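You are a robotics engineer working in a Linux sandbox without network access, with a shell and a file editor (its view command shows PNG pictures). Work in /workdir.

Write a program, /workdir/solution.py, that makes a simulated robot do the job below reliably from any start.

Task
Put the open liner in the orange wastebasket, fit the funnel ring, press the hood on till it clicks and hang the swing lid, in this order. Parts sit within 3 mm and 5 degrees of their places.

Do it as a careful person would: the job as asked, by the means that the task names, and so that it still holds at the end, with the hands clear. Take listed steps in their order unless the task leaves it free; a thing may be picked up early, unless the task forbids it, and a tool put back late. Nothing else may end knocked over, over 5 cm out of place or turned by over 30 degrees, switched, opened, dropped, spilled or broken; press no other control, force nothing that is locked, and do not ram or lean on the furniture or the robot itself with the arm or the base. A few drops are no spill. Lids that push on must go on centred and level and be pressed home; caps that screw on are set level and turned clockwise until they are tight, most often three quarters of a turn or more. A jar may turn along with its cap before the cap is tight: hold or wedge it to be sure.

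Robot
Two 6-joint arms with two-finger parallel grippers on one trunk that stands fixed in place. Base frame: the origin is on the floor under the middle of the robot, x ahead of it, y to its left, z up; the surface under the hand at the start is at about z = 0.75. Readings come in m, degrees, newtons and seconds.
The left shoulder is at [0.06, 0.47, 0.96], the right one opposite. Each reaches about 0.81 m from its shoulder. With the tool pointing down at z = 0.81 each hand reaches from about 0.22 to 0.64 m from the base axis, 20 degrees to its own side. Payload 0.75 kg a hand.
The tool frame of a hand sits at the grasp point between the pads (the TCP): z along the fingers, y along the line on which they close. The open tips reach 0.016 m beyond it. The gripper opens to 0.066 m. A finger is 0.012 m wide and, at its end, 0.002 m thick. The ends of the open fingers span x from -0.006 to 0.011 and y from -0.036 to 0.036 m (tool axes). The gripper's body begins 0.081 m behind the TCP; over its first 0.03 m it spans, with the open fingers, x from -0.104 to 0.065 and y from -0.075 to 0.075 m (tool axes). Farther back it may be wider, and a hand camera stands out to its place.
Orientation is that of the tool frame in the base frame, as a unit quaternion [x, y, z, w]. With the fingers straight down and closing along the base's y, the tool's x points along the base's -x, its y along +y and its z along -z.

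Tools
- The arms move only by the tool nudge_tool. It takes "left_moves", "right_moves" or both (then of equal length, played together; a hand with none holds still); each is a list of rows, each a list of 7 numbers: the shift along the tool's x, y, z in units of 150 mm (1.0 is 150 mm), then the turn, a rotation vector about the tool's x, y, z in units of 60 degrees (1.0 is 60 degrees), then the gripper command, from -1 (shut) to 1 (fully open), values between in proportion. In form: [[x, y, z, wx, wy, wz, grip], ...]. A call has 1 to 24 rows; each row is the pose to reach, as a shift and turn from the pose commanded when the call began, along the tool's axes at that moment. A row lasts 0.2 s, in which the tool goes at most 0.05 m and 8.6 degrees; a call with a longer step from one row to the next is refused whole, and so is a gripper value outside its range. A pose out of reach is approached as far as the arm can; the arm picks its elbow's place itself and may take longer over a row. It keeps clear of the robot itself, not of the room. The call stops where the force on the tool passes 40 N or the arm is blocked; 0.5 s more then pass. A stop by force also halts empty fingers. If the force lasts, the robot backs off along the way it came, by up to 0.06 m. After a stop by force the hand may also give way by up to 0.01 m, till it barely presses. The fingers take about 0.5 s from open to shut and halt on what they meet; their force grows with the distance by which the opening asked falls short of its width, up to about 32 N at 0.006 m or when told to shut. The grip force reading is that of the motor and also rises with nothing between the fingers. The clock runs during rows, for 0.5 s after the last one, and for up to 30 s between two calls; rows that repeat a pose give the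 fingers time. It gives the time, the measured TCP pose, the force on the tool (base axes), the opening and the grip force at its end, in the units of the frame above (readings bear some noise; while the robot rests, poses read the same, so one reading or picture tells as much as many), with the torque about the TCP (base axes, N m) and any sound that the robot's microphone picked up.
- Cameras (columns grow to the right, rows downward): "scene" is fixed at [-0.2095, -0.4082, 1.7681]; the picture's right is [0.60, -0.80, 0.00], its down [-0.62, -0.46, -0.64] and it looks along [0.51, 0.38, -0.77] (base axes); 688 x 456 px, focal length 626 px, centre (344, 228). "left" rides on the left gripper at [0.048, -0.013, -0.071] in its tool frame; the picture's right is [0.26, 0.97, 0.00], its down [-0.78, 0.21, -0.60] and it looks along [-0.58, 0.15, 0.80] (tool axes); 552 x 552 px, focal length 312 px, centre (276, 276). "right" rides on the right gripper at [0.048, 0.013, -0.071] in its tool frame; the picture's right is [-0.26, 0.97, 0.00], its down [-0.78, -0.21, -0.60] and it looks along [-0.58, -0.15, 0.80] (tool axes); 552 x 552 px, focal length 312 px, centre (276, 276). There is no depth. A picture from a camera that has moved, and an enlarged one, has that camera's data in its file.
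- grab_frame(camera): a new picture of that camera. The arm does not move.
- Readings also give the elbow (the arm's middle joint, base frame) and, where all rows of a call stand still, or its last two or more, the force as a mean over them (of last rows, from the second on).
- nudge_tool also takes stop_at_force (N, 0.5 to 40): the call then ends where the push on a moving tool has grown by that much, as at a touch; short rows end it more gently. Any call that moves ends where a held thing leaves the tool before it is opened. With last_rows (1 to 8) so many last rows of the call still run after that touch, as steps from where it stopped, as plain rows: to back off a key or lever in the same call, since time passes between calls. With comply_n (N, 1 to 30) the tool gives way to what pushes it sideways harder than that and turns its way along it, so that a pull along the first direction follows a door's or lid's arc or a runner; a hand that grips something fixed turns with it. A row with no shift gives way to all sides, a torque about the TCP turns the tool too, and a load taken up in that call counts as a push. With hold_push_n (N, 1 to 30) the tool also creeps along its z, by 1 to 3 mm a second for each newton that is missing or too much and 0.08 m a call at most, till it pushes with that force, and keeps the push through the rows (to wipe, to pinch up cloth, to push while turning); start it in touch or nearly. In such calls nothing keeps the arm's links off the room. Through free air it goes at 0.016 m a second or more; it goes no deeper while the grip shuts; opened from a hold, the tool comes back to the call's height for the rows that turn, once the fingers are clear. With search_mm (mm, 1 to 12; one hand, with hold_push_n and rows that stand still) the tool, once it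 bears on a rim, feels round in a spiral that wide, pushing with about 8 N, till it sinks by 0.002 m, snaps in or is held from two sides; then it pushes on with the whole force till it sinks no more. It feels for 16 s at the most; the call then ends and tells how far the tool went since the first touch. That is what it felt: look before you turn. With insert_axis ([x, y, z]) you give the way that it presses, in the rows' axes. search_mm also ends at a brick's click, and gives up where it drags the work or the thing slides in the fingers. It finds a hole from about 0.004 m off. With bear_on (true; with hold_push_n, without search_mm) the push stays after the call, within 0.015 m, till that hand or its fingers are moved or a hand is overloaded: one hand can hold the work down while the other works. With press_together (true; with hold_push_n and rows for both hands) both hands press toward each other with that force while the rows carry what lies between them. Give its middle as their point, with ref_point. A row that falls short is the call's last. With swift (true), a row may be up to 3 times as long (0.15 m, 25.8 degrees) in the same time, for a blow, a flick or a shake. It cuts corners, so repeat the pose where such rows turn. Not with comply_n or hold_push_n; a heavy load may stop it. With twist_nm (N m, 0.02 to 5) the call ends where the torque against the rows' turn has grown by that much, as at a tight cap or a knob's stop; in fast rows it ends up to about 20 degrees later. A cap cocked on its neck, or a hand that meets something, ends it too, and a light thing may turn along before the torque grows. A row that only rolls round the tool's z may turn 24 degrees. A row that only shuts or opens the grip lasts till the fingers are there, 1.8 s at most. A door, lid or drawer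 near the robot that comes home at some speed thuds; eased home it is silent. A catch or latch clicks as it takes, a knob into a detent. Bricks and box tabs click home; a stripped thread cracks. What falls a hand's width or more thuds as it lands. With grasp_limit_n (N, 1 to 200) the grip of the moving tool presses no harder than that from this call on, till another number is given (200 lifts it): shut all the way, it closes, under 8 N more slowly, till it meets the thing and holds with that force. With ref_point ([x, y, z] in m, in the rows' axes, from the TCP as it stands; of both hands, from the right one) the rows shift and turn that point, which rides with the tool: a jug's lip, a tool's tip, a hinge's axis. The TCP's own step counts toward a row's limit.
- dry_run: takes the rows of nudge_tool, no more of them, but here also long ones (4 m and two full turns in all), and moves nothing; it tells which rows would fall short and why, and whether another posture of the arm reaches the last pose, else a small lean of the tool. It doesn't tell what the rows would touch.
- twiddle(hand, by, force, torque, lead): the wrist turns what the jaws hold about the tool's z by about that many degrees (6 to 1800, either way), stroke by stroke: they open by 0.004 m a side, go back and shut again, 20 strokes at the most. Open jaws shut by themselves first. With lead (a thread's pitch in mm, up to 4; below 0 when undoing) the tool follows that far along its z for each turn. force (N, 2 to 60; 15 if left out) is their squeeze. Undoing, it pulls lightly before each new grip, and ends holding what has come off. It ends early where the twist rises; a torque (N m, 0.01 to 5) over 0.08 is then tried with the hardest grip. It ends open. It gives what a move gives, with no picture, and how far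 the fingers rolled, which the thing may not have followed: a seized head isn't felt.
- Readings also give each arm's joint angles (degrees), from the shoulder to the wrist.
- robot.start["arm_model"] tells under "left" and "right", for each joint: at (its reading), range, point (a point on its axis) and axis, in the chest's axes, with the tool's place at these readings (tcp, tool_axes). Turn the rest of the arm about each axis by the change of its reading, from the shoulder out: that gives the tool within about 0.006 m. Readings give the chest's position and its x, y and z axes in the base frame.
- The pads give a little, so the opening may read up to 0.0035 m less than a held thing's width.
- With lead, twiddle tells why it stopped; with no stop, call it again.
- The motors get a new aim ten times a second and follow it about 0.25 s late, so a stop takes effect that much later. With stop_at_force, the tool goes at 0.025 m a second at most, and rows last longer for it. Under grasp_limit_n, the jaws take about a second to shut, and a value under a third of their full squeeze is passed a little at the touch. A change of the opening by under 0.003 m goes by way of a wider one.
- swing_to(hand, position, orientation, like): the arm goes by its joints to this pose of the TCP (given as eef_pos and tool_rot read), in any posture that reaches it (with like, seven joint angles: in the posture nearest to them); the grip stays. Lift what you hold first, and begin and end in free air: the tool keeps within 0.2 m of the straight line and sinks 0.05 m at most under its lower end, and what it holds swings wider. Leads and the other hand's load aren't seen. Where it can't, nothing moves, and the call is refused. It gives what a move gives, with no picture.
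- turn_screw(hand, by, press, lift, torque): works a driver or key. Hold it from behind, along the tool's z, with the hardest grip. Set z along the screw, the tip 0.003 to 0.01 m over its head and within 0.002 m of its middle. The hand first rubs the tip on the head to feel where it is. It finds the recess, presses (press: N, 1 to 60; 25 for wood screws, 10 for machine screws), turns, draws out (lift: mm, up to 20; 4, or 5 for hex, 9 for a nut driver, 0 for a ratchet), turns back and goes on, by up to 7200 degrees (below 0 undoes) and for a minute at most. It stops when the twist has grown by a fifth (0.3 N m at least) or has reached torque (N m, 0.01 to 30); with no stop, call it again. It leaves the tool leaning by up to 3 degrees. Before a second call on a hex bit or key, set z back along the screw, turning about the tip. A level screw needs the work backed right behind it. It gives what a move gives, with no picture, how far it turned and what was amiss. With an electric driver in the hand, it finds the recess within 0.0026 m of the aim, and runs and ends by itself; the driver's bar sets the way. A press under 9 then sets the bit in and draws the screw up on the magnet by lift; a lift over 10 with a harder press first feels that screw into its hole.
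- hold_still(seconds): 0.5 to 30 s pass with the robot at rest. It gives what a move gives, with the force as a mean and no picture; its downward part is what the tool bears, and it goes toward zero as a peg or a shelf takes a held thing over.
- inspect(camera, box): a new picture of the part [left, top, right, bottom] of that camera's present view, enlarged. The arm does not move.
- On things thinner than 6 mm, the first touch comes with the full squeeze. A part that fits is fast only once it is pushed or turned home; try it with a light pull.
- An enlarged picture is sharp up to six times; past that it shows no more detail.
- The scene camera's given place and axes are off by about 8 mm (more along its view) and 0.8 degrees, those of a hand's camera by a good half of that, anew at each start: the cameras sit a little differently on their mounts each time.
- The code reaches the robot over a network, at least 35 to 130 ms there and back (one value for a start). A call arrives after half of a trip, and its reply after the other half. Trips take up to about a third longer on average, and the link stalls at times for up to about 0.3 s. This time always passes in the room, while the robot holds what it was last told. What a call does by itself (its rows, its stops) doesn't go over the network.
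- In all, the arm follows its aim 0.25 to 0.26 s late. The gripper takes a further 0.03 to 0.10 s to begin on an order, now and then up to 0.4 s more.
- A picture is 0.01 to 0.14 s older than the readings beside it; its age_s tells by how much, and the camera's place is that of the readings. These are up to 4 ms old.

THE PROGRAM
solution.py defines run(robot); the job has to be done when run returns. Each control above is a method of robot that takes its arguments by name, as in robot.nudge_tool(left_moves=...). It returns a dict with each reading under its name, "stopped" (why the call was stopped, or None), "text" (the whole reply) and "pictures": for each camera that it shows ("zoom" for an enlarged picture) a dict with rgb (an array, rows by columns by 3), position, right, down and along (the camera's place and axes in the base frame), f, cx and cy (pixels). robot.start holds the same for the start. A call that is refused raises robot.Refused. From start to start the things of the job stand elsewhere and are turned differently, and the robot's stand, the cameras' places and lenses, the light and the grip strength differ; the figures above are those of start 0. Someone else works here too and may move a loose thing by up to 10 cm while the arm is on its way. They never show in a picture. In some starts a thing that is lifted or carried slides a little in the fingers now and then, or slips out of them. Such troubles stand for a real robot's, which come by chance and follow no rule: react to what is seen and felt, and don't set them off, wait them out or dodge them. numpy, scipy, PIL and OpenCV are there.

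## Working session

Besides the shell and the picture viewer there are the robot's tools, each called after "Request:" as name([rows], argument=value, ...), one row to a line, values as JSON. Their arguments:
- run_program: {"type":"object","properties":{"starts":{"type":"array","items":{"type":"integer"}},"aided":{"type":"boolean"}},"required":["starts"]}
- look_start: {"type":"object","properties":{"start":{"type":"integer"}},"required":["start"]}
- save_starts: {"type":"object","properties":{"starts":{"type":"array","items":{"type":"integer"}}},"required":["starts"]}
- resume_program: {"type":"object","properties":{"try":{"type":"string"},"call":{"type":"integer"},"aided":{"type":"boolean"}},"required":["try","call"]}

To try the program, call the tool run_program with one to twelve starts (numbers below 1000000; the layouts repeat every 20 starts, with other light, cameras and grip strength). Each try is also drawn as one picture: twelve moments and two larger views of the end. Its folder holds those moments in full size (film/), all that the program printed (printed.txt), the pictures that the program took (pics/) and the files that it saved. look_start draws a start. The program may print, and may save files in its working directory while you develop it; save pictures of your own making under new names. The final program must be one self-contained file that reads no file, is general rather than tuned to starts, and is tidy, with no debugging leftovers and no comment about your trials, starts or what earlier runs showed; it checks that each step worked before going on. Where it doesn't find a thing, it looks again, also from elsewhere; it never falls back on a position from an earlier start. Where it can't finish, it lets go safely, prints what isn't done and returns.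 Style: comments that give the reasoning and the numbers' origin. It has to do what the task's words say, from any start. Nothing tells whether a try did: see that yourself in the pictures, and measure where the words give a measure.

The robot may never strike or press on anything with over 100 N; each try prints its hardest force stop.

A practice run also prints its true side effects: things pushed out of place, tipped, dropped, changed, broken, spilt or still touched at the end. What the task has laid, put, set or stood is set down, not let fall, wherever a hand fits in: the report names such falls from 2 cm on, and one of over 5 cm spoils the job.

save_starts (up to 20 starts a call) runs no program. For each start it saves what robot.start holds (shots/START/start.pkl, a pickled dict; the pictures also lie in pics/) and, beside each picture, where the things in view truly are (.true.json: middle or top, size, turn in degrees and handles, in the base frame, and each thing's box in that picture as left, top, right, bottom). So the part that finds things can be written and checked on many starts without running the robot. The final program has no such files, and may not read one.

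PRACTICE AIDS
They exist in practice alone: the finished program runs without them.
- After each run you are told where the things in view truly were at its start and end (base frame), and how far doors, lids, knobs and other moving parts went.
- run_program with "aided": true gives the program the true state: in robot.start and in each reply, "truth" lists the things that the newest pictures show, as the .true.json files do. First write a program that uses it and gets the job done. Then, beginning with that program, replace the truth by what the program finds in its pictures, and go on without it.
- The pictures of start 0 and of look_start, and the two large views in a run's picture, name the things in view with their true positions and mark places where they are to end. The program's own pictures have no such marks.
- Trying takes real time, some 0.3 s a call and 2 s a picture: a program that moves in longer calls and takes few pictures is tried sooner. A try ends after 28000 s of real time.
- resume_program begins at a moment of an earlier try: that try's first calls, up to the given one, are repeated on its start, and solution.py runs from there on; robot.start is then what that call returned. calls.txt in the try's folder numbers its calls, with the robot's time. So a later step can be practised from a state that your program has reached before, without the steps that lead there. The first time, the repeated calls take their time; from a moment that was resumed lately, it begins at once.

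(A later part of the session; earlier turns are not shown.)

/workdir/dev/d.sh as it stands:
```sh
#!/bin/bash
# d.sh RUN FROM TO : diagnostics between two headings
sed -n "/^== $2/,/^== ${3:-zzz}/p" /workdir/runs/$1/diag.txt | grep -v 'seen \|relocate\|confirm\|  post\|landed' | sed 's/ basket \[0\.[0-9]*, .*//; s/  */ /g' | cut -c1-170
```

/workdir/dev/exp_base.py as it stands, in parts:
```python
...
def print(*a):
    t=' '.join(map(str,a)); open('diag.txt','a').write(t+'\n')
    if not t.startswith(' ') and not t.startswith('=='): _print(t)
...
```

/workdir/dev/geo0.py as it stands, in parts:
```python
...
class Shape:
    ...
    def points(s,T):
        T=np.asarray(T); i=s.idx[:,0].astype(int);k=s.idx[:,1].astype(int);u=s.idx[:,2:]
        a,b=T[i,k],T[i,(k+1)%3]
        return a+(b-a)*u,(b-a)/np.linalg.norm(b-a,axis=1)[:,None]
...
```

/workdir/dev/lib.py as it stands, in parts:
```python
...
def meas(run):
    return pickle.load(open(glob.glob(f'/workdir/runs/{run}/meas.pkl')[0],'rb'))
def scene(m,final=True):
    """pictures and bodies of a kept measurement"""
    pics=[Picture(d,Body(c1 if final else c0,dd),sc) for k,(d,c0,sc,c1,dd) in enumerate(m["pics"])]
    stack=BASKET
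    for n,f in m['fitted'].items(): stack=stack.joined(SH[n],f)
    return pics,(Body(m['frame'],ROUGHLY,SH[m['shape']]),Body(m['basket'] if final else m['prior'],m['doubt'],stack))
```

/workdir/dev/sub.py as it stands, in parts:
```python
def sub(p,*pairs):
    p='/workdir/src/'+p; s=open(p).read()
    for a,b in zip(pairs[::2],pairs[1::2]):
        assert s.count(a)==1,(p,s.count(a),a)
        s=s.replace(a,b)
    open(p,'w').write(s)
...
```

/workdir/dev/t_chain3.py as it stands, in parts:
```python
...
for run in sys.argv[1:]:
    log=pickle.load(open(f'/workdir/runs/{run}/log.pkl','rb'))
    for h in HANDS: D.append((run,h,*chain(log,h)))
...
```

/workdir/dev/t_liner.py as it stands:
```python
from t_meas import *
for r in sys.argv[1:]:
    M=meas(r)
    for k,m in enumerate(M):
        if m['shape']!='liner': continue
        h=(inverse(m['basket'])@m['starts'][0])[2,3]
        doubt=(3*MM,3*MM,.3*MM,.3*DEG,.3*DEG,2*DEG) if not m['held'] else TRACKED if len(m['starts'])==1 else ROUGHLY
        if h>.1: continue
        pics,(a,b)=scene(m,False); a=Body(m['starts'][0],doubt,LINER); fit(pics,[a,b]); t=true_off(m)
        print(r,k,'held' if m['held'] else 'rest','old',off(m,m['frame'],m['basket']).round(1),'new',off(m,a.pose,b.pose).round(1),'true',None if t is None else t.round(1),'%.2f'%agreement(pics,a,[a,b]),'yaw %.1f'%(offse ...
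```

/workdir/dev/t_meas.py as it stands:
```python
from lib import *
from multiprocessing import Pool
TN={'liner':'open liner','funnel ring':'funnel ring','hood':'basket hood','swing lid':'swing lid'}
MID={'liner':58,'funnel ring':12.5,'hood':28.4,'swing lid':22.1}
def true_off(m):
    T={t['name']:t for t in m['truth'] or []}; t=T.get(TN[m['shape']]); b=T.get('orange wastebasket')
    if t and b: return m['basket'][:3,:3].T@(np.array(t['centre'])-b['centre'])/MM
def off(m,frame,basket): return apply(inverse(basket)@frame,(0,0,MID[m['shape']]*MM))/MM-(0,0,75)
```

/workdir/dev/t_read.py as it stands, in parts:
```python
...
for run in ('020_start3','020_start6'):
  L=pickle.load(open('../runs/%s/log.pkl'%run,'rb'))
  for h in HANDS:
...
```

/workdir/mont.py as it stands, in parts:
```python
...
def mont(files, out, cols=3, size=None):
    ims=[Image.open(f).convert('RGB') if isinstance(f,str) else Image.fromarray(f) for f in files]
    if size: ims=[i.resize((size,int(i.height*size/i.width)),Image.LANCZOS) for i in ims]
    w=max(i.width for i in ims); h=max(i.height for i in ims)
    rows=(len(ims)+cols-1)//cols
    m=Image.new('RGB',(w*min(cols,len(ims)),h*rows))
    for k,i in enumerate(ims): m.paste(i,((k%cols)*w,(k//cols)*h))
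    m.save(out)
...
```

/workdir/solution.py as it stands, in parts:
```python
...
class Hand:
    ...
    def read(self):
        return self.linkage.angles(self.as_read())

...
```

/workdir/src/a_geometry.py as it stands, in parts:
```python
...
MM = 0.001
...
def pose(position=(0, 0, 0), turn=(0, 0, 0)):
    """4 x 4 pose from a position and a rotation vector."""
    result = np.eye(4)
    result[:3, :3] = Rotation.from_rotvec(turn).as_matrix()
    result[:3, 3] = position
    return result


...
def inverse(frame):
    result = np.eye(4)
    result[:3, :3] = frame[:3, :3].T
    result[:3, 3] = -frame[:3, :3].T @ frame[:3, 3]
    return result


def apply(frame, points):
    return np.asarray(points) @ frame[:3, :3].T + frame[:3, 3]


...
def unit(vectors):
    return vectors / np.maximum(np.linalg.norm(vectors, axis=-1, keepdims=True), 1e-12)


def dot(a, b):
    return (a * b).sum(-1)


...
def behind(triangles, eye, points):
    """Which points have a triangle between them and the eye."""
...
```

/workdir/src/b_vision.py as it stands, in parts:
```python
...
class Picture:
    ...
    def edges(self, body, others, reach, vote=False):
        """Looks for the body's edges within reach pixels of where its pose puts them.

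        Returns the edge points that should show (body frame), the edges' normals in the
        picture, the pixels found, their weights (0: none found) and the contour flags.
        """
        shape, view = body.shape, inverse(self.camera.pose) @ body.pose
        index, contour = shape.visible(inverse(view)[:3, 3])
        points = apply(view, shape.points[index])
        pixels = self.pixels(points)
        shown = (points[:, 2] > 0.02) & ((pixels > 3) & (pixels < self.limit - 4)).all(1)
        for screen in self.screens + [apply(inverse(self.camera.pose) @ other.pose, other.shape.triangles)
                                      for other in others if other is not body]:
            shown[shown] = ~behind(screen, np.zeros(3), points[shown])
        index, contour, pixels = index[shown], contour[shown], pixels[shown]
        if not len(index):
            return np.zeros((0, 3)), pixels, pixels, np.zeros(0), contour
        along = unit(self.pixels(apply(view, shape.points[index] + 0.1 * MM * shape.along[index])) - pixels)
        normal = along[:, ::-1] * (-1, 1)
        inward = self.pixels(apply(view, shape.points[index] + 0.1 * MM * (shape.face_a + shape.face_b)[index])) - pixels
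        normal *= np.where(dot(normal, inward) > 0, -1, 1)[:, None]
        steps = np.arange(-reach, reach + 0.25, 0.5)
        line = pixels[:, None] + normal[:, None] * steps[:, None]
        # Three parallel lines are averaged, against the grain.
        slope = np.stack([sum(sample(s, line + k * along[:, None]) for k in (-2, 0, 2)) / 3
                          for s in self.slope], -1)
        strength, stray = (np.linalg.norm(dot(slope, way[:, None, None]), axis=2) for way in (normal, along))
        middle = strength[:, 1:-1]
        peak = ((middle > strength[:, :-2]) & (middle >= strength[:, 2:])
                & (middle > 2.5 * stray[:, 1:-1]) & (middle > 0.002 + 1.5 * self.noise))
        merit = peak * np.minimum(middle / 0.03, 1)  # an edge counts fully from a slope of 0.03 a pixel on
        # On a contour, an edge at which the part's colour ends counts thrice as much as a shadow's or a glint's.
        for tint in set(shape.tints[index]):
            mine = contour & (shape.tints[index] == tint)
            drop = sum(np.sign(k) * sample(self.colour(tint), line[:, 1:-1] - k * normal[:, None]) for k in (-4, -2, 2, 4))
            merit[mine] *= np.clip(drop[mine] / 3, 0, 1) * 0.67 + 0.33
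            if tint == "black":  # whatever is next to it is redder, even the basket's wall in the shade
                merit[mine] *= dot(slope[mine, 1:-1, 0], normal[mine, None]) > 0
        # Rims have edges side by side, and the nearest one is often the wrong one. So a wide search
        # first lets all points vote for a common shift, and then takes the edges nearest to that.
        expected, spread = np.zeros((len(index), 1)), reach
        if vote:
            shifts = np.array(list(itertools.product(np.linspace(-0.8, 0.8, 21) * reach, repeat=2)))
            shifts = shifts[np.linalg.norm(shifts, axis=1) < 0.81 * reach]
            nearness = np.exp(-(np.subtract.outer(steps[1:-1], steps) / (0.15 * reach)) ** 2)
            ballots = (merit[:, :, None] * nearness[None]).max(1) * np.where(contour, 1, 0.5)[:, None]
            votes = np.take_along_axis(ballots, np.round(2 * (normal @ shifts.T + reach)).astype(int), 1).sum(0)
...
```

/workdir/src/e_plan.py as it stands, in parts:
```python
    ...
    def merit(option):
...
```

```bash
cd /workdir && for r in 0 7 12; do echo "#### $r"; dev/d.sh 021_start$r funnel | grep -v "fit \|miss"; done; for r in runs/01[5-9]* runs/020*; do echo $r; grep -h "TRUE funnel" $r/diag.txt 2>/dev/null | tail -2 | cut -c1-80; done
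```

```text
#### 0
== funnel ring ['r 0,47/40 l 0 t 999 c18'] 168.8
 width 0.0048 31.6
 in hand [-0.0 -6.0 -5.7 | -12.2 0.2 -0.8] at [-2.8 -5.4 96.3 | -12.2 1.2 -1.2] 0.0039
 TRUE funnel ring [ -0. -3. 158.] yaw -1.0 tilt 12 0 
 in hand [0.2 -6.8 -7.4 | -11.4 0.0 -0.4] at [0.8 -1.7 21.9 | -11.5 0.1 0.2] 0.0039
 TRUE funnel ring [ 2. 1. 85.] yaw 0.0 tilt 12 0 
 in hand [-1.2 -4.3 -3.9 | -7.8 -0.3 -0.8] at [-0.7 -0.4 9.4 | -7.5 0.0 -0.2] 0.0039
 TRUE funnel ring [ 0. 2. 74.] yaw 0.0 tilt 8 0 
 went in [-0.7 -0.1 3.2 | -1.0 0.0 -0.2] highest 4.3 [-0.8, -5.2, 0.4]
 sits [1.7 12.6 8.0 | 4.7 0.4 -0.3]
 TRUE funnel ring [ -0. -12. 71.] yaw 0.0 tilt 5 0 
The funnel ring sits askew; once more.
== funnel ring ['l 0,47/40 l 8 t 0 c0'] 292.2
 width 0.0054 32.1
Trouble: the funnel ring and the basket do not show as they should.
Trouble: the wastebasket is not where it was.
Trouble: the wastebasket is not where it was.
Trouble: the wastebasket is not where it was.
Giving up: the funnel ring is not in place after 5 tries.
Not done: funnel ring, hood, swing lid
cpu 115
#### 7
#### 12
runs/015_start11
runs/015_start16
runs/015_start2
runs/015_start9
runs/016_start0
runs/016_start1
   TRUE funnel ring [-1.4 -0.2 72. ] yaw 0.0 tilt 6 0  basket [0.397, 0.026, 0.8
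   TRUE funnel ring [ 0.  0. 65.] yaw 0.0 tilt 0 0  basket [0.396, 0.026, 0.825]
runs/016_start7
runs/016_start9
runs/017_start0
runs/017_start12
runs/017_start7
runs/017_start9
runs/018_start0
runs/018_start12
runs/018_start7
   TRUE funnel ring [ 2.2  2.9 74. ] yaw 0.0 tilt 6 0  basket [0.388, -0.096, 0.
   TRUE funnel ring [ 4.3  4.8 67. ] yaw 0.0 tilt 4 0  basket [0.388, -0.097, 0.
runs/018_start9
   TRUE funnel ring [ 1.2 -0.8 73. ] yaw 0.0 tilt 7 0  basket [0.422, 0.028, 0.8
   TRUE funnel ring [ 0.  0. 65.] yaw -1.0 tilt 0 0  basket [0.422, 0.028, 0.825
runs/019_start0
runs/020_start3
runs/020_start6
```

```bash
cd /workdir && ls dev | tr '\n' ' '; echo; for f in dev/exp*.py; do echo "$f: $(grep -m2 '^#\|"""' $f | tr '\n' ' ' | cut -c1-150)"; done; diff <(sed -n '/def release/,/def put_back/p' runs/018_start9/solution.py) <(sed -n '/def release/,/def put_back/p' src/f_job.py)
```

```text
ba.pkl ba.py ba2.py body.pkl d.sh dev.py exp1.py exp10.py exp2.py exp3.py exp4.py exp5.py exp6.py exp7.py exp8.py exp9.py exp_base.py fitfinger.py fitshape.py geo0.py held.py lib.py plot.py see.py sub.py t1.py t2.py t3.py t_body.py t_body2.py t_chain.py t_chain2.py t_chain3.py t_creep.py t_edge.py t_err.py t_err2.py t_find.py t_fric.py t_lean.py t_liner.py t_meas.py t_plan.py t_read.py t_rec.py t_reloc.py t_ring.py t_ring2.py t_route.py t_steps.py t_steps2.py t_steps3.py t_still.py t_still2.py 
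dev/exp1.py: 
dev/exp10.py: 
dev/exp2.py: 
dev/exp3.py: 
dev/exp4.py: 
dev/exp5.py: 
dev/exp6.py: 
dev/exp7.py: 
dev/exp8.py: 
dev/exp9.py: 
dev/exp_base.py:     """Development wrapper: records every call.""" 
1,4c1,4
<     def release(self, course):
<         """Opens the fingers by no more than there is room for, and draws them back along their length."""
<         plan, hand = self.plan, self.plan.hand
<         hand.grip(hand.width() + {LINER: 2.5, RING: 7}.get(plan.shape, 12) * MM)
---
>     def release(self):
>         """Opens the fingers by no more than there is room for, and takes the hand away."""
>         shape, hand = self.plan.shape, self.plan.hand
>         hand.grip(hand.width() + {LINER: 2.5, RING: 7}.get(shape, 12) * MM)
6,8c6,13
<         hand.glide(hand.tool() @ course @ shift(z=-0.035) @ inverse(course), 0.15)
<         hand.opening += 0.01
<         hand.glide(hand.tool() @ shift(z=-0.075))
---
>         # The fingers leave as straight up as their pads allow, since moving along the wall would drag
>         # the part. The ring rests on the lower finger, which therefore leaves a little flatter.
>         closing = hand.tool()[:3, 1]
>         way = unit((0, 0, 1) - closing * closing[2]) - 0.27 * closing * np.sign(closing[2]) * (shape is RING)
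>         hand.follow(shift(*0.024 * unit(way)) @ hand.tool())
>         hand.glide(shift(*0.015 * unit(way)) @ hand.tool(), 0.2)
>         hand.opening = min(hand.opening + 0.01, FULL_OPENING)
>         hand.park()
10,245c15
<     # ------------------------------------------------------------ fitting
< 
<     def measure(self, shape, starts, basket_doubt, doubt=ROUGHLY):
<         """Fits a part, from the best of several first guesses, and the basket to both hands' pictures.
< 
<         The observer has seen the basket uncovered from its posts, so its views are the reference.
<         """
<         rig, observer, pictures = self.rig, self.observer, []
<         middle = apply(starts[0], (0, 0, shape.size[2] / 2)) * 0.6 + apply(self.basket, (0, 0, 0.1)) * 0.4
<         for angles, correction in self.posts:
<             if pictures:
<                 observer.move([angles])
<             rig.rest()
<             pictures.append(rig.picture(observer, middle, 0.125 + 0.4 * max(0, middle[2] - 0.9)))
<             pictures[-1].camera = Body(correction @ observer.as_read() @ observer.mount,
<                                        FIXED if len(self.posts) == 1 else RETURNED)
<         self.posts.reverse()
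<         watching = list(pictures)
<         if shape is not LINER or not self.plan:
<             pictures.append(rig.picture(rig.other(observer)))
<         cameras, fits = [picture.camera.pose for picture in pictures], []
<         for start in starts:
<             for picture, camera in zip(pictures, cameras):
<                 picture.camera.pose = camera
<             bodies = part, stack = Body(start, doubt, shape), Body(self.basket, basket_doubt, self.stack)
<             fit(pictures, bodies)
<             fits.append((agreement(watching, part, bodies), agreement(watching, stack, bodies), part.pose, stack.pose))
<             notes = (notes if len(fits) > 1 else []) + [(sum(fits[-1][:2]), len(fits), " ".join("%.2f/%d" % p.support(b, bodies) for p in pictures for b in bodies), "cam", fmt(offset(cameras[-1], pictures[-1].camera.pose)), "basket", fmt(offset(self.basket, stack.pose)))]  #D
<             if fits[-1][0] > 0.76 and fits[-1][1] > 0.6:
<                 break
<         *shares, frame, basket = max(fits, key=lambda entry: entry[0] + entry[1])
<         print("  fit %d of" % len(fits), *max(notes)[1:]); keep(self, shape, pictures, cameras, starts, basket_doubt, frame, basket)  #D
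<         if shares[0] < 0.55 or shares[1] < 0.45:
<             raise Trouble(f"the {shape.name} and the basket do not show as they should")
<         self.basket = basket
<         return frame
< 
<     def measure_held(self, basket_doubt=UNTOUCHED, doubt=ROUGHLY):
<         """As measure, for the part in the hand, which may have swung or slid about the pinch."""
<         plan, tool = self.plan, self.plan.hand.tool()
<         pinch, frame = apply(tool @ TIP, (0, 0, -8 * MM)), tool @ self.in_hand
<         # It droops about the pinched wall, by giving way, and swings about the closing line, by slipping.
<         axis = unit(np.cross((0, 0, 1), tool[:3, 1])) * np.sign(tool[:3, 1] @ (frame[:3, 3] - pinch))
<         starts = [about(pinch, axis * droop * DEG) @ frame for droop in (0, 7, -7, 14, 21)]
<         starts += [shift(z=-6 * MM) @ start for start in starts[:2]]
<         starts += [about(pinch, tool[:3, 1] * swing * DEG) @ frame for swing in (-10, 10, -20, 20)]
<         held = self.measure(plan.shape, starts[:1] if doubt is TRACKED else starts, basket_doubt, doubt)
<         self.in_hand = inverse(plan.hand.tool()) @ held
<         print("  in hand", fmt(offset(inverse(plan.grip), self.in_hand)), "at", fmt(offset(same_way(self.seat(plan.shape, self.basket), held), held)), plan.hand.width()); tru(self.rig.reading, plan.shape)  #D
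<         return held
< 
<     def tools_in(self):
<         """The seat, the held part's poses on its way in, and the tool poses that bring it there."""
<         plan, shape, tool = self.plan, self.plan.shape, self.plan.hand.tool()
<         held = tool @ self.in_hand
<         seat = same_way(self.seat(shape, self.basket), held)
<         across = np.array([plan.pinch.closing == 0, plan.pinch.closing == 90])
<         side = np.where((plan.grip @ TIP)[:2, 3] > 0, -1, 1)  # the end away from the fingers
<         if shape is HOOD:
<             # Its low corner pushes the ring back where that juts out over the rim.
<             jut = (inverse(seat) @ self.basket @ self.fitted[RING])[:2, 3]
<             side = np.where(np.abs(jut) > 0.7 * MM, np.sign(jut), side)
<         droop = np.arcsin(-held[2, :2] @ (side * across)) / DEG
<         frames = [seat @ step for step in way_in(shape, side * across if shape is RING else side, max(droop, 7))]
<         tools = [frame @ inverse(self.in_hand) for frame in frames]
<         if shape is RING:
<             # Its grip is a hinge, so the hand need not turn as the near edge comes down.
<             hinge = np.r_[-side * across * (RING.size[:2] - 4.4 * MM), RING.size[2]]
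<             tools[2] = shift(*apply(frames[2], hinge) - apply(frames[1], hinge)) @ tools[1]
<         if shape is LINER:
<             # It is let go short of the floor, by 15 mm at most, before the outer finger's back meets the rim.
<             backs = [(np.linspace(*FINGER_EDGES[0], 30) + (0, 1.8 * MM, 0)) * (x, y, 1) for x in (-0.5, 1) for y in (-1, 1)]
<             backs = apply(inverse(self.basket) @ tools[2], np.concatenate(backs))
<             lowest = backs[(np.abs(backs[:, :2]) > (71.8 * MM, 59.3 * MM)).any(1), 2].min(initial=1)
<             lift = shift(z=np.clip(149.5 * MM - lowest, 1 * MM, 15 * MM))
<             frames[2], tools[2] = lift @ frames[2], lift @ tools[2]
<         return seat, frames, tools
< 
<     def line_up(self, basket_doubt):
<         """Brings the held part to the start of its way in, and corrects that by the pictures."""
<         hand = self.plan.hand
<         for attempt in range(5):
<             held = self.measure_held(basket_doubt if attempt == 0 else UNTOUCHED)
<             _, frames, tools = self.tools_in()
<             miss = offset(frames[0], held)
<             print("  miss", fmt(miss))  #D
<             # The demand eases a little from try to try, since the joints' friction sets a limit.
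<             if attempt and np.abs(miss / ((MM, MM, 1.5 * MM) + (DEG, DEG, 0.6 * DEG))).max() < 1 + attempt / 2:
<                 return tools
<             hand.land(tools[0], shift(*(tools[0] - tools[1])[:3, 3] * 0.012 / np.linalg.norm((tools[0] - tools[1])[:3, 3])) @ tools[0])
<             self.check_grip()
<         raise Trouble(f"the {self.plan.shape.name} cannot be lined up")
< 
<     def insert(self):
<         """Puts the held part in its seat; backs out and tries again if it has caught on an edge."""
<         plan, hand, shape = self.plan, self.plan.hand, self.plan.shape
<         if shape is RING:
<             droop = (54 - plan.pinch.slant) * DEG
<             axis = unit(np.cross((plan.grip @ TIP)[:3, 3] * (plan.pinch.closing == 0, plan.pinch.closing == 90, 0), (0, 0, -1)))
<             self.in_hand = self.in_hand @ about(apply(plan.grip @ TIP, (0, 0, -0.013)), -axis * droop)
<         hand.glide(shift(z=0.012) @ self.tools_in()[2][0])
<         for attempt in range(3):
<             tools = self.line_up(NUDGED if attempt else UNTOUCHED)
<             if shape is LINER:
<                 hand.follow(tools[1:2], 0.3)
<                 self.measure_held(doubt=TRACKED)
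<                 tools = self.tools_in()[2]
<                 hand.land(tools[2], shift(z=0.012) @ tools[2], sway=0.4)
<             else:
<                 hand.follow(tools[1:])
<             grip = self.in_hand
<             if shape is RING:
<                 self.in_hand = inverse(hand.tool()) @ self.tools_in()[1][2]
<             held = self.measure_held(NUDGED, TRACKED if shape is LINER else ROUGHLY)
<             seat, frames, _ = self.tools_in()
<             low = apply(inverse(frames[2]) @ held, shape.points)[:, 2] - shape.points[:, 2]
<             print("  went in", fmt(offset(frames[2], held)), "highest %.1f" % (low.max() / MM), self.rig.reading[hand.name + "_contact_force"])  #D
<             if low.max() < {LINER: 12, RING: 7, HOOD: 6, LID: 5}[shape] * MM:
<                 return seat
<             hand.glide(shift(z=0.01) @ tools[0], 0.2)
<             self.in_hand = grip
<         raise Trouble(f"the {shape.name} does not go in")
< 
<     def press(self):
<         """Presses the hood down by its gable, harder step by step, till it clicks."""
<         hand = self.plan.hand
<         for k in range(8):
<             hand.move([hand.aim + hand.angles_for(shift(z=-4 * MM) @ hand.tool()) - hand.read()], 0.1)
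<             print("  push", self.rig.reading[hand.name + "_contact_force"], self.rig.reading.get("heard")); tru(self.rig.reading, HOOD)  #D
<             if self.rig.reading.get("heard"):
<                 break
<         hand.play([hand.read()] * 2)
< 
<     def inspect(self, shape, seat):
<         """Measures how the part sits; returns its pose in the basket's frame."""
<         frame = self.measure(shape, [seat], NUDGED)
<         frame = inverse(self.basket) @ same_way(frame, self.basket)
<         print("  sits", fmt(offset(self.seat(shape, np.eye(4)), frame)))  #D
<         self.rig.rest(); tru(self.rig.reading, shape)  #D
<         return frame
< 
<     def mount(self, shape):
<         rig = self.rig
<         others = [(other, rig.place(other)) for other in (self.stack, *ORDER)
<                   if other is not shape and other not in self.fitted]
<         spots = [rig.place(other)[:2, 3] for other in (shape, *self.fitted)]
<         route = plan_route(rig.hands, shape, rig.place(shape), self.seat(shape, rig.place(BASKET)), others, spots)
<         if not route:
<             raise Trouble(f"neither hand can take the {shape.name} to the basket")
<         print("==", shape.name, [desc(plan) for plan in route], rig.reading["time_s"])  #D
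<         if len(route) > 1:
<             rig.other(route[0].hand).park()
<             self.pick(route[0])
<             self.carry(self.plan.source, route[0].goal, route[0].turn)
<             self.set_down(route[0].goal)
<             route[0].hand.park()
<             self.find(shape)
<             route = [plan_transfer(rig.hands, shape, rig.place(shape), self.seat(shape, rig.place(BASKET)), others)]
<             if route[0] is None:
<                 raise Trouble(f"neither hand can take the {shape.name} to the basket")
<         plan = route[0]
<         self.post_observer(plan)
<         self.pick(plan)
<         self.carry(self.plan.source, same_way(self.seat(shape, self.basket), plan.goal), plan.turn)
<         seat = self.insert()
<         if shape is HOOD:
<             self.press()
<         outward = np.sign(plan.grip[2, 1])  # the ring's lower finger leaves along its own back
<         self.release(spin(x=-outward * 15 * DEG * (shape is RING)))
<         frame = self.inspect(shape, seat)
<         self.fitted[shape], self.stack = frame, self.stack.joined(shape, frame)
<         plan.hand.park()
< 
< 
< def run(robot):
<     job = Job(robot)
<     job.survey()
<     for shape in ORDER:
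<         for attempt in range(3):
<             try:
<                 job.mount(shape)
<                 break
<             except Trouble as trouble:
<                 print("TROUBLE", trouble)
<                 if job.plan and job.plan.hand.width() > 0.5 * MM:
<                     return
<                 job.plan = None
<                 for hand in job.rig.hands:
<                     hand.glide(hand.tool() @ shift(z=-0.04)) if hand.tool()[2, 3] < 0.95 else None
<                     hand.park()
<                 job.find(shape)
<                 job.find(job.stack)
<         else:
<             return
< 
< import pickle as _pk, time
< _print=print
< def print(*a):
<     t=' '.join(map(str,a)); open('diag.txt','a').write(t+'\n')
<     if not t.startswith(' ') and not t.startswith('=='): _print(t)
< class Log:
<     """Development wrapper: records every call."""
<     def __init__(s, robot):
<         s._r = robot; s.start = robot.start; s.Refused = robot.Refused; s.log = [('start', {}, robot.start)]
<     def __getattr__(s, name):
<         def call(**kw):
<             r = getattr(s._r, name)(**kw); s.log.append((name, kw, r))
<             if r.get('heard') or r.get('stopped'): print('  !!', len(s.log)-1, name, r.get('heard'), r.get('stopped'))
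<             return r
<         return call
<     def save(s): _pk.dump(s.log, open('log.pkl', 'wb'))
< def toolT(s,h): return pose(s[h+'_eef_pos'],Rotation.from_quat(s[h+'_tool_rot']).as_rotvec())
< _run = run
< def run(robot):
<     np.set_printoptions(suppress=True, linewidth=200)
<     robot = Log(robot)
<     try: main(robot)
<     finally: robot.save(); _pk.dump(KEPT, open('meas.pkl','wb')); print('cpu', round(time.process_time()))
< def fmt(v): return '[%s | %s]'%(' '.join('%.1f'%x for x in v[:3]/MM),' '.join('%.1f'%x for x in v[3:]/DEG))
< def show(name,T): print(name, (T[:3,3]/MM).round(1), (Rotation.from_matrix(T[:3,:3]).as_euler('xyz')/DEG).round(1))
< TN={'liner':'open liner','funnel ring':'funnel ring','hood':'basket hood','swing lid':'swing lid'}
< def tru(r,shape):
<     T={t['name']:t for t in r.get('truth',[])}; t=T.get(TN[shape.name]); b=T.get('orange wastebasket')
<     if t and b:
<         d=spin(z=-b['yaw']*DEG)[:3,:3]@(np.array(t['centre'])-b['centre'])/MM
<         print('   TRUE',shape.name,d.round(1),'yaw',(t['yaw']-b['yaw']+90)%180-90 if 'yaw' in t else '','tilt',t.get('tilt',''),b['tilt'],t.get('top_z',''),'basket',b['centre'],b['yaw'])
< def desc(p):
<     if p is None: return 'NONE'
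<     W=spin(z=(p.pinch.closing-90)*DEG)[:3,0]
<     return '%s %d,%d/%d l%2.0f t%4.0f c%.0f'%(p.hand.name[0],*p.pinch.point[:2],p.pinch.slant,np.arcsin(abs(p.grip[:3,2]@W))/DEG,p.turn/DEG,p.cost)
< KEPT=[]
< def keep(job,shape,pictures,cameras,starts,doubt,frame,basket):
<     KEPT.append(dict(shape=shape.name,pics=[(dict(rgb=p.rgb,f=p.focal,cx=p.centre[0]+.5,cy=p.centre[1]+.5),c,p.screens,p.camera.pose,p.camera.doubt) for p,c in zip(pictures,cameras)],
<         starts=starts,doubt=doubt,prior=job.basket,frame=frame,basket=basket,fitted={s.name:f for s,f in job.fitted.items()},truth=job.rig.reading.get('truth'),call=len(job.rig.robot.log),
<         tool=job.rig.other(job.observer).tool(),held=job.plan is not None))
< main = _run
---
>     def put_back(self):
```

```bash
cd /workdir/dev && python3 t_liner.py 021_start9 021_start0 021_start7 021_start12 | grep rest; cat ../mont.py; cat exp10.py | head -30
```

```text
021_start9 5 rest old [ -1.2   2.1 -13.5] new [ -7.3  -0.3 -12.9] true [ -1.7   2.6 -13. ] 0.48 yaw 3.1
021_start0 5 rest old [  0.5  -0.5 -12.9] new [  0.5  -0.9 -13. ] true None 0.67 yaw -1.2
021_start7 5 rest old [  9.3  -7.4 -18. ] new [  2.3  -3.  -13. ] true None 0.49 yaw -2.5
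021_start12 8 rest old [ 7.8  3.2 -7.8] new [  4.7  -6.9 -12.9] true [  3.2   0.4 -13. ] 0.62 yaw 0.7
021_start12 9 rest old [ 4.6  4.2 -8.8] new [  3.7  -1.1 -13.2] true [  2.1   0.7 -13. ] 0.76 yaw 0.8
021_start12 10 rest old [  5.8   2.1 -10.4] new [  3.8  -0.3 -13.1] true [  2.2   0.7 -13. ] 0.78 yaw 1.1
import sys
from PIL import Image
def mont(files, out, cols=3, size=None):
    ims=[Image.open(f).convert('RGB') if isinstance(f,str) else Image.fromarray(f) for f in files]
    if size: ims=[i.resize((size,int(i.height*size/i.width)),Image.LANCZOS) for i in ims]
    w=max(i.width for i in ims); h=max(i.height for i in ims)
    rows=(len(ims)+cols-1)//cols
    m=Image.new('RGB',(w*min(cols,len(ims)),h*rows))
    for k,i in enumerate(ims): m.paste(i,((k%cols)*w,(k//cols)*h))
    m.save(out)
if __name__=='__main__':
    mont(sys.argv[3:],sys.argv[1],int(sys.argv[2]))
def main(robot):
    rig=Rig(robot); rng=np.random.default_rng(int(abs(robot.start['left_eef_pos'][0])*1e4)); out=[]
    for h in rig.hands: h.park()
    for h in rig.hands:
        for k in range(3):
            while True:
                tool=shift(rng.uniform(.33,.48),h.side*rng.uniform(0,.15),1.05)@spin(x=-h.side*rng.uniform(0,.5))@spin(z=rng.uniform(0,6.28))@DOWN
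                a=h.linkage.solve(tool)
                if a is not None and a[2]>h.linkage.crank+.6: break
            h.visit(shift(z=.03)@tool)
            def rec(kind,T,f):
                a=h.read(); f(); out.append((kind,h.name,k,a,h.angles_for(T),h.read(),(h.tool()-T)[:3,3],h.bias,h.drag))
            rec('first',tool,lambda:h.follow(tool,free=True))
            for i in range(2): rec('again%d'%i,tool,lambda:h.step(h.angles_for(tool)))
            rec('land',tool,lambda:h.land(tool,shift(z=.012)@tool,tries=1))
            rec('land2',tool,lambda:h.land(tool,shift(z=.012)@tool,tries=1))
            rec('wait',tool,lambda:rig.rest(10))
            for j in range(5):
                T=shift(*rng.normal(size=3)*2*MM)@tool@spin(*rng.normal(size=3)*.7*DEG)
                for i in range(3): rec('small%d'%i,T,lambda:h.step(h.angles_for(T)))
            for j in range(3):
                rec('land3',tool,lambda:h.land(tool,shift(z=.012)@tool,tries=1))
                T=shift(*rng.normal(size=2)*8*MM,-.016)@tool
                rec('in1',T,lambda:h.follow(T))
                T=T@spin(*rng.normal(size=2)*4*DEG)@shift(z=.004)
                rec('in2',T,lambda:h.follow(T))
            h.park()
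    _pk.dump(out,open('steps.pkl','wb'))
```

```bash
cd /workdir/dev && cat > t_rest.py <<'E'
from lib import *
ims=[]
for run,k in (('021_start9',5),('021_start0',5),('021_start7',5),('021_start12',8)):
    m=meas(run)[k]; pics,bodies=scene(m)
    ims+=[np.uint8(255*(p.rgb/255)**.6) for p in pics[:2]]
    print(run,[(apply(inverse(m['basket']),p.camera.pose[:3,3])/MM).round() for p in pics])
mont(ims,'/workdir/v/see.png',4,size=450)
E
python3 t_rest.py
```

```text
021_start9 [array([ 78., 283., 322.]), array([-161.,  277.,  406.])]
021_start0 [array([-255.,  150.,  326.]), array([-366.,  -98.,  446.])]
021_start7 [array([-202.,  223.,  323.]), array([-369.,  -81.,  444.])]
021_start12 [array([-35., 411., 376.]), array([132., 284., 402.])]
```

View /workdir/v/see.png

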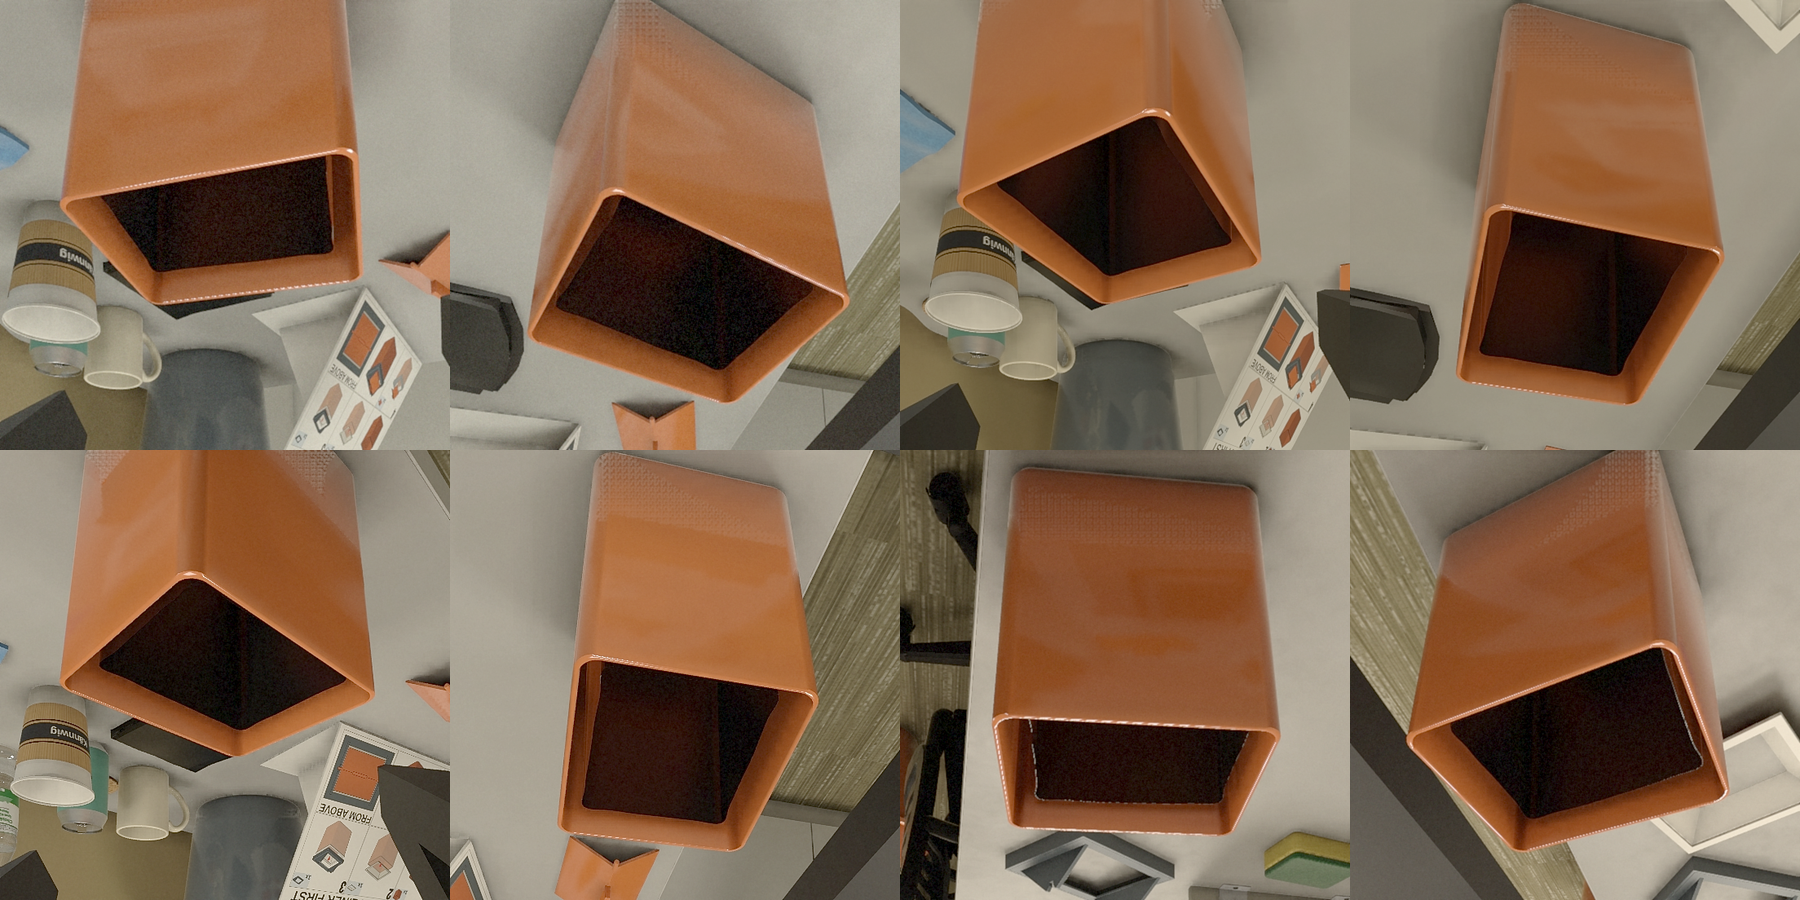

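```bash
cd /workdir/dev && cat sub.py && python3 - <<'E'
from sub import *
sub('b_vision.py','''        points = apply(view, shape.points[index])
        pixels = self.pixels(points)
        shown = (points[:, 2] > 0.02) & ((pixels > 3) & (pixels < self.limit - 4)).all(1)
        for screen in self.screens + [apply(inverse(self.camera.pose) @ other.pose, other.shape.triangles)
                                      for other in others if other is not body]:
            shown[shown] = ~behind(screen, np.zeros(3), points[shown])
        index, contour, pixels = index[shown], contour[shown], pixels[shown]
        if not len(index):
            return np.zeros((0, 3)), pixels, pixels, np.zeros(0), contour
        along = unit(self.pixels(apply(view, shape.points[index] + 0.1 * MM * shape.along[index])) - pixels)
        normal = along[:, ::-1] * (-1, 1)
        inward = self.pixels(apply(view, shape.points[index] + 0.1 * MM * (shape.face_a + shape.face_b)[index])) - pixels
        normal *= np.where(dot(normal, inward) > 0, -1, 1)[:, None]
''','''        points = apply(view, shape.points[index])
        pixels = self.pixels(points)
        along, inward = (unit(self.pixels(apply(view, shape.points[index] + 0.1 * MM * way[index])) - pixels)
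                         for way in (shape.along, shape.face_a + shape.face_b))
        normal = along[:, ::-1] * (-1, 1)
        normal *= np.where(dot(normal, inward) > 0, -1, 1)[:, None]
        shown = (points[:, 2] > 0.02) & ((pixels > 3) & (pixels < self.limit - 4)).all(1)
        # An edge that only just peeps out from behind something would be taken for that thing's edge.
        beside = points + 3 * shape.slack * np.c_[normal, np.zeros(len(normal))]
        for screen in self.screens + [apply(inverse(self.camera.pose) @ other.pose, other.shape.triangles)
                                      for other in others if other is not body]:
            for spots in (points, beside):
                shown[shown] = ~behind(screen, np.zeros(3), spots[shown])
        index, contour, pixels, along, normal = (values[shown] for values in (index, contour, pixels, along, normal))
        if not len(index):
            return np.zeros((0, 3)), pixels, pixels, np.zeros(0), contour
''','''            if tint == "black":  # whatever is next to it is redder, even the basket's wall in the shade
                merit[mine] *= dot(slope[mine, 1:-1, 0], normal[mine, None]) > 0
''','')
E
python3 t_liner.py 021_start9 021_start0 021_start7 021_start12
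```

```text
def sub(p,*pairs):
    p='/workdir/src/'+p; s=open(p).read()
    for a,b in zip(pairs[::2],pairs[1::2]):
        assert s.count(a)==1,(p,s.count(a),a)
        s=s.replace(a,b)
    open(p,'w').write(s)
def method(p,name,new):
    """replaces a def (to the next def/section of the same or lower indent)"""
    import re
    p='/workdir/src/'+p; s=open(p).read()
    m=re.search(r'^( *)def %s\(.*?(?=\n\n(?:\n|\1(?:def |# ---))|\Z)'%name,s,re.S|re.M); assert m,name
    open(p,'w').write(s[:m.start()]+new.strip('\n')+s[m.end():]+('\n' if m.end()==len(s) else ''))
021_start9 3 held old [ 3.8  0.6 46.3] new [ 3.9  0.8 46.3] true [ 2.4 -1.4 45. ] 0.65 yaw 0.4
021_start9 4 held old [ 8.7  4.4 -0.8] new [ 1.1  4.7 -0.8] true [ 0.   4.1 -0.1] 0.73 yaw 0.1
021_start9 5 rest old [ -1.2   2.1 -13.5] new [ -1.2   3.  -13. ] true [ -1.7   2.6 -13. ] 0.96 yaw -2.1
021_start0 3 held old [ 0.3  0.7 46.6] new [ 0.2  0.7 46.6] true [-0.1  1.  47. ] 0.90 yaw 0.3
021_start0 4 held old [  0.9   0.1 -11.3] new [  0.4   0.1 -11.3] true [  1.1   0.  -11. ] 0.95 yaw 0.2
021_start0 5 rest old [  0.5  -0.5 -12.9] new [  0.4  -0.8 -12.9] true None 0.98 yaw -1.2
021_start7 3 held old [ 0.4  2.7 45.5] new [ 0.4  2.7 45.5] true [ 1.1  2.  46. ] 0.75 yaw 0.2
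021_start7 4 held old [ 1.  -4.2  0.3] new [-0.6 -2.1  1.5] true [ 1.9 -3.1  2. ] 0.82 yaw 0.4
021_start7 5 rest old [  9.3  -7.4 -18. ] new [  2.8  -0.3 -13.1] true None 0.89 yaw 0.2
021_start12 2 held old [ 0.2 -0.5 48. ] new [ 0.2 -0.5 48. ] true [ 1.2  0.8 48. ] 0.91 yaw -0.1
021_start12 3 held old [ 5.6 -9.6 -0.6] new [  2.1  -1.3 -10.5] true [  3.1   0.4 -10. ] 0.93 yaw 0.6
021_start12 6 held old [-0.6 -0.7 45.5] new [-0.8 -0.6 45.6] true [-0. -0. 46.] 0.93 yaw 0.2
021_start12 7 held old [  8.9   0.2 -10.7] new [  1.7   0.1 -10.8] true [  2.2   0.6 -11. ] 0.87 yaw 0.6
021_start12 8 rest old [ 7.8  3.2 -7.8] new [  3.8   0.5 -13.2] true [  3.2   0.4 -13. ] 0.91 yaw 0.6
021_start12 9 rest old [ 4.6  4.2 -8.8] new [  3.1  -1.  -13.1] true [  2.1   0.7 -13. ] 0.95 yaw -0.1
021_start12 10 rest old [  5.8   2.1 -10.4] new [  3.1  -0.5 -13.1] true [  2.2   0.7 -13. ] 0.94 yaw 0.4
```

```bash
cd /workdir/dev && cat >> exp_base.py <<'E'
import io as _io
STATES=[]
class _P(_pk.Pickler):
    def persistent_id(s,o):
        if isinstance(o,Log): return 'ROBOT'
        if isinstance(o,type) and globals().get(o.__name__) is o: return o.__name__
        if isinstance(o,Shape):
            for n in ('BASKET','LINER','RING','HOOD','LID'):
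                if globals()[n] is o: return n
def checkpoint(job,label,args):
    b=_io.BytesIO(); _P(b).dump((job,args)); r=job.rig.robot
    STATES.append((len(r.log)-1,label,b.getvalue())); print('  @',len(r.log)-1,label)
def restore(robot,run,call,label=None):
    class U(_pk.Unpickler):
        def persistent_load(s,n): return robot if n=='ROBOT' else globals()[n]
    robot.start=_pk.load(open('/workdir/runs/%s/states.pkl'%run,'rb'))[0]
    return U(_io.BytesIO([b for c,l,b in _pk.load(open('/workdir/runs/%s/states.pkl'%run,'rb'))[1] if c==call and label in (None,l)][-1])).load()
def _wrap(name):
    f=getattr(Job,name)
    def g(s,*a): checkpoint(s,name,a); return f(s,*a)
    setattr(Job,name,g)
for _n in ('complete','pick','insert','release','inspect','press','take_stock'): _wrap(_n)
_run2=run
def run(robot):
    try: _run2(robot)
    finally: _pk.dump((_START[0] if _START else robot.start,STATES),open('states.pkl','wb'))
_START=[]
E
sed -i "s|    robot.start=_pk.load(open('/workdir/runs/%s/states.pkl'%run,'rb'))\[0\]|    robot.start=_pk.load(open('/workdir/runs/%s/states.pkl'%run,'rb'))[0]; _START.append(robot.start)|" exp_base.py
cat > oldstates.py <<'E'
"""replays a run's log through its own solution.py, to get checkpoints"""
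import sys,pickle,os,shutil
run=sys.argv[1]; d='/workdir/runs/'+run
src=open(d+'/solution.py').read(); base=open('/workdir/dev/exp_base.py').read()
log=pickle.load(open(d+'/log.pkl','rb'))
class R:
    start=log[0][2]; Refused=RuntimeError; k=0
    def __getattr__(s,n):
        def call(**kw):
            R.k+=1; assert log[R.k][0]==n; return log[R.k][2]
        return call
os.makedirs('/tmp/rp'+run,exist_ok=True); os.chdir('/tmp/rp'+run)
g={'__name__':'sol'}; exec(src+base[base.index('import io as _io'):],g); g['run'](R())
shutil.copy('states.pkl',d); print([(c,l) for c,l,b in g['STATES']])
E
export OMP_NUM_THREADS=1; (python3 oldstates.py 021_start0 | tail -1) & (python3 oldstates.py 021_start9 | tail -1); wait; head -3 ../runs/021_start0/calls.txt
```

```text
[(16, 'complete'), (23, 'pick'), (39, 'insert'), (82, 'release'), (86, 'inspect'), (93, 'complete'), (101, 'pick'), (113, 'insert'), (139, 'release'), (143, 'inspect'), (158, 'pick'), (174, 'take_stock'), (186, 'take_stock'), (196, 'take_stock')]
[(16, 'complete'), (23, 'pick'), (35, 'insert'), (76, 'release'), (80, 'inspect'), (87, 'complete'), (96, 'pick'), (114, 'insert'), (137, 'release'), (141, 'inspect'), (156, 'pick'), (169, 'insert'), (175, 'take_stock'), (180, 'release'), (194, 'take_stock'), (204, 'take_stock')]
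1 4.1 s nudge_tool
2 7.5 s nudge_tool
3 9.9 s nudge_tool
```

```bash
cd /workdir && sed -n '/askew/,$p' runs/021_start9/diag.txt | cut -c1-110 | head -40; echo; grep -h "confirm" runs/021_*/diag.txt | cut -c1-70 | head -40
```

```text
The funnel ring sits askew; once more.
== funnel ring ['l 0,47/40 l 0 t   0 c0'] 302.7
  relocate 0.91/670 [-2.3 7.8 -0.0 | -0.0 -0.0 -0.2]
  seen right wastebasket 6 [0.0 0.0 0.6 | -0.5 -0.3 -0.0]
  post [119. 201. 393.]
  relocate 0.89/654 [-2.3 3.4 -0.0 | -0.0 -0.0 -0.0]
  seen right wastebasket 6 [-0.3 -0.9 0.6 | -0.7 -0.2 -0.0]
  post [-136.  240.  436.]
  confirm 0.78/492 [0.7 2.9 5.9 | 0.5 0.7 -0.3]
  confirm 0.79/492 [0.7 2.8 5.8 | 0.5 0.8 -0.2]
  confirm 0.81/406 [0.4 -0.5 1.3 | 0.1 -0.6 -0.3]
  confirm 0.35/325 [-0.4 2.7 -1.8 | -0.0 0.1 0.0]
  confirm 0.65/311 [-0.5 7.2 -5.7 | -1.9 -0.6 -0.2]
  confirm 0.37/352 [-0.6 -0.3 0.8 | 0.3 0.3 0.2]
  confirm 0.47/346 [-1.7 7.1 -2.9 | 0.7 -1.2 -4.0]
Trouble: the funnel ring is not where it was.
  seen left wastebasket 6 [-0.6 5.7 -3.8 | 1.7 0.3 -0.5]
  relocate 0.55/661 [0.1 6.4 -0.0 | -0.0 0.0 -1.1]
  relocate 0.54/663 [9.1 12.7 -0.0 | -0.0 0.0 -1.3]
  relocate 0.47/676 [-2.1 -0.4 -0.0 | 0.0 0.0 -4.0]
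  relocate 0.56/664 [8.1 12.9 -0.0 | -0.0 0.0 -0.8]
  relocate 0.45/680 [3.1 -3.4 -0.0 | -0.0 0.0 -2.0]
Trouble: the wastebasket is not where it was.
  seen left wastebasket 6 [-0.3 3.0 -3.5 | 1.7 0.3 -0.3]
  relocate 0.57/665 [-0.1 5.3 -0.0 | -0.0 0.0 -1.0]
  relocate 0.50/667 [8.7 12.6 -0.0 | -0.0 0.0 -1.4]
  relocate 0.48/681 [-3.3 -0.2 -0.0 | 0.0 -0.0 -2.9]
  relocate 0.51/667 [8.5 12.4 -0.0 | -0.0 0.0 -1.5]
  relocate 0.44/683 [2.3 -4.6 -0.0 | -0.0 0.0 -2.0]
Trouble: the wastebasket is not where it was.
  seen left wastebasket 6 [-0.3 1.4 -3.0 | 1.6 0.4 -0.2]
  relocate 0.56/662 [0.3 4.7 -0.0 | -0.0 0.0 -0.9]
  relocate 0.53/665 [9.1 11.3 -0.0 | -0.0 0.0 -1.2]
  relocate 0.49/651 [-1.6 -1.8 -0.0 | 0.0 0.0 -3.8]
  relocate 0.55/665 [8.2 11.3 -0.0 | -0.0 0.0 -0.7]
  relocate 0.45/696 [3.1 -4.8 -0.0 | -0.0 0.0 -2.0]
Trouble: the wastebasket is not where it was.
Giving up: the funnel ring is not in place after 5 tries.
Not done: funnel ring, hood, swing lid
cpu 109

  confirm 1.00/70 [1.2 -0.7 2.6 | -0.3 -0.4 -0.4]
  confirm 1.00/52 [-0.2 -1.0 1.1 | -0.2 -0.2 -0.2]
  confirm 1.00/24 [-0.1 -0.3 0.2 | 0.2 0.1 -0.1]
  confirm 0.95/285 [-0.8 0.1 -0.5 | 0.0 0.1 -0.1]
  confirm 0.91/236 [-0.1 -0.1 -0.1 | -0.0 -0.2 -0.1]
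  confirm 0.78/484 [2.5 -4.3 2.2 | 0.4 -0.1 0.7]
  confirm 0.82/483 [2.6 -4.7 1.9 | 0.3 -0.5 1.2]
  confirm 0.79/338 [-1.0 0.6 1.7 | -0.0 0.4 -0.2]
  confirm 0.74/336 [-0.9 0.8 1.9 | -0.0 0.6 -0.4]
  confirm 0.87/306 [-1.0 0.0 1.1 | -0.0 0.2 -0.3]
  confirm 1.00/70 [2.0 2.5 2.2 | 0.3 -0.2 -0.1]
  confirm 1.00/52 [0.1 0.5 1.5 | 0.2 -0.2 -0.1]
  confirm 1.00/24 [0.7 0.4 0.3 | 0.1 0.1 0.0]
  confirm 0.83/256 [0.5 -0.3 -0.9 | -0.3 -0.0 -0.9]
  confirm 0.86/248 [0.0 -1.6 -0.2 | -0.5 0.1 -0.4]
  confirm 0.87/232 [-1.7 2.8 1.9 | 0.8 0.2 0.5]
  confirm 0.87/232 [-0.3 0.9 0.7 | 0.3 -0.0 0.3]
  confirm 0.92/257 [0.0 -1.0 -0.9 | -0.7 -0.1 0.5]
  confirm 0.80/249 [-0.9 2.3 2.1 | 0.9 0.1 0.7]
  confirm 0.79/249 [-2.1 3.8 2.9 | 1.2 0.2 2.2]
  confirm 0.78/231 [-1.0 1.3 1.5 | 0.2 0.1 0.7]
  confirm 0.87/232 [-2.1 5.6 5.1 | 0.3 -0.3 -1.0]
  confirm 0.80/233 [-0.4 0.7 0.8 | -0.5 -0.3 -0.4]
  confirm 0.83/233 [-0.3 0.2 0.9 | -0.8 -0.3 -0.5]
  confirm 0.73/170 [-0.4 1.7 -2.1 | 1.4 0.4 -0.3]
  confirm 0.71/170 [-1.8 2.3 -2.4 | 1.6 1.0 -0.3]
  confirm 0.61/160 [-1.4 1.3 0.1 | 0.9 0.3 -0.4]
  confirm 0.65/160 [-1.0 1.3 1.2 | 1.7 1.0 0.0]
  confirm 0.62/93 [0.0 0.4 0.3 | 0.2 -0.0 0.1]
  confirm 0.62/91 [-4.5 0.8 -0.3 | 0.4 -0.2 0.4]
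  confirm 0.69/262 [0.7 -3.7 -1.4 | -0.4 -0.1 0.2]
  confirm 0.67/259 [1.1 -3.9 0.4 | -0.6 0.1 -0.0]
  confirm 0.60/166 [0.5 -0.6 0.9 | -0.0 0.7 0.2]
  confirm 0.59/164 [0.8 1.5 1.7 | 1.1 0.9 -0.4]
  confirm 0.61/259 [-0.4 -3.8 0.3 | -0.8 0.7 0.0]
  confirm 0.63/258 [-0.5 -4.0 0.6 | -0.9 0.8 0.0]
  confirm 0.46/160 [0.3 0.3 0.7 | 0.5 -0.1 -0.5]
  confirm 0.70/162 [0.0 2.5 -0.4 | 1.5 -0.2 -0.9]
  confirm 0.76/88 [-0.5 -3.4 -0.3 | -0.4 0.0 1.0]
  confirm 0.85/92 [-1.0 -3.4 -2.2 | -0.2 -0.1 1.1]
```

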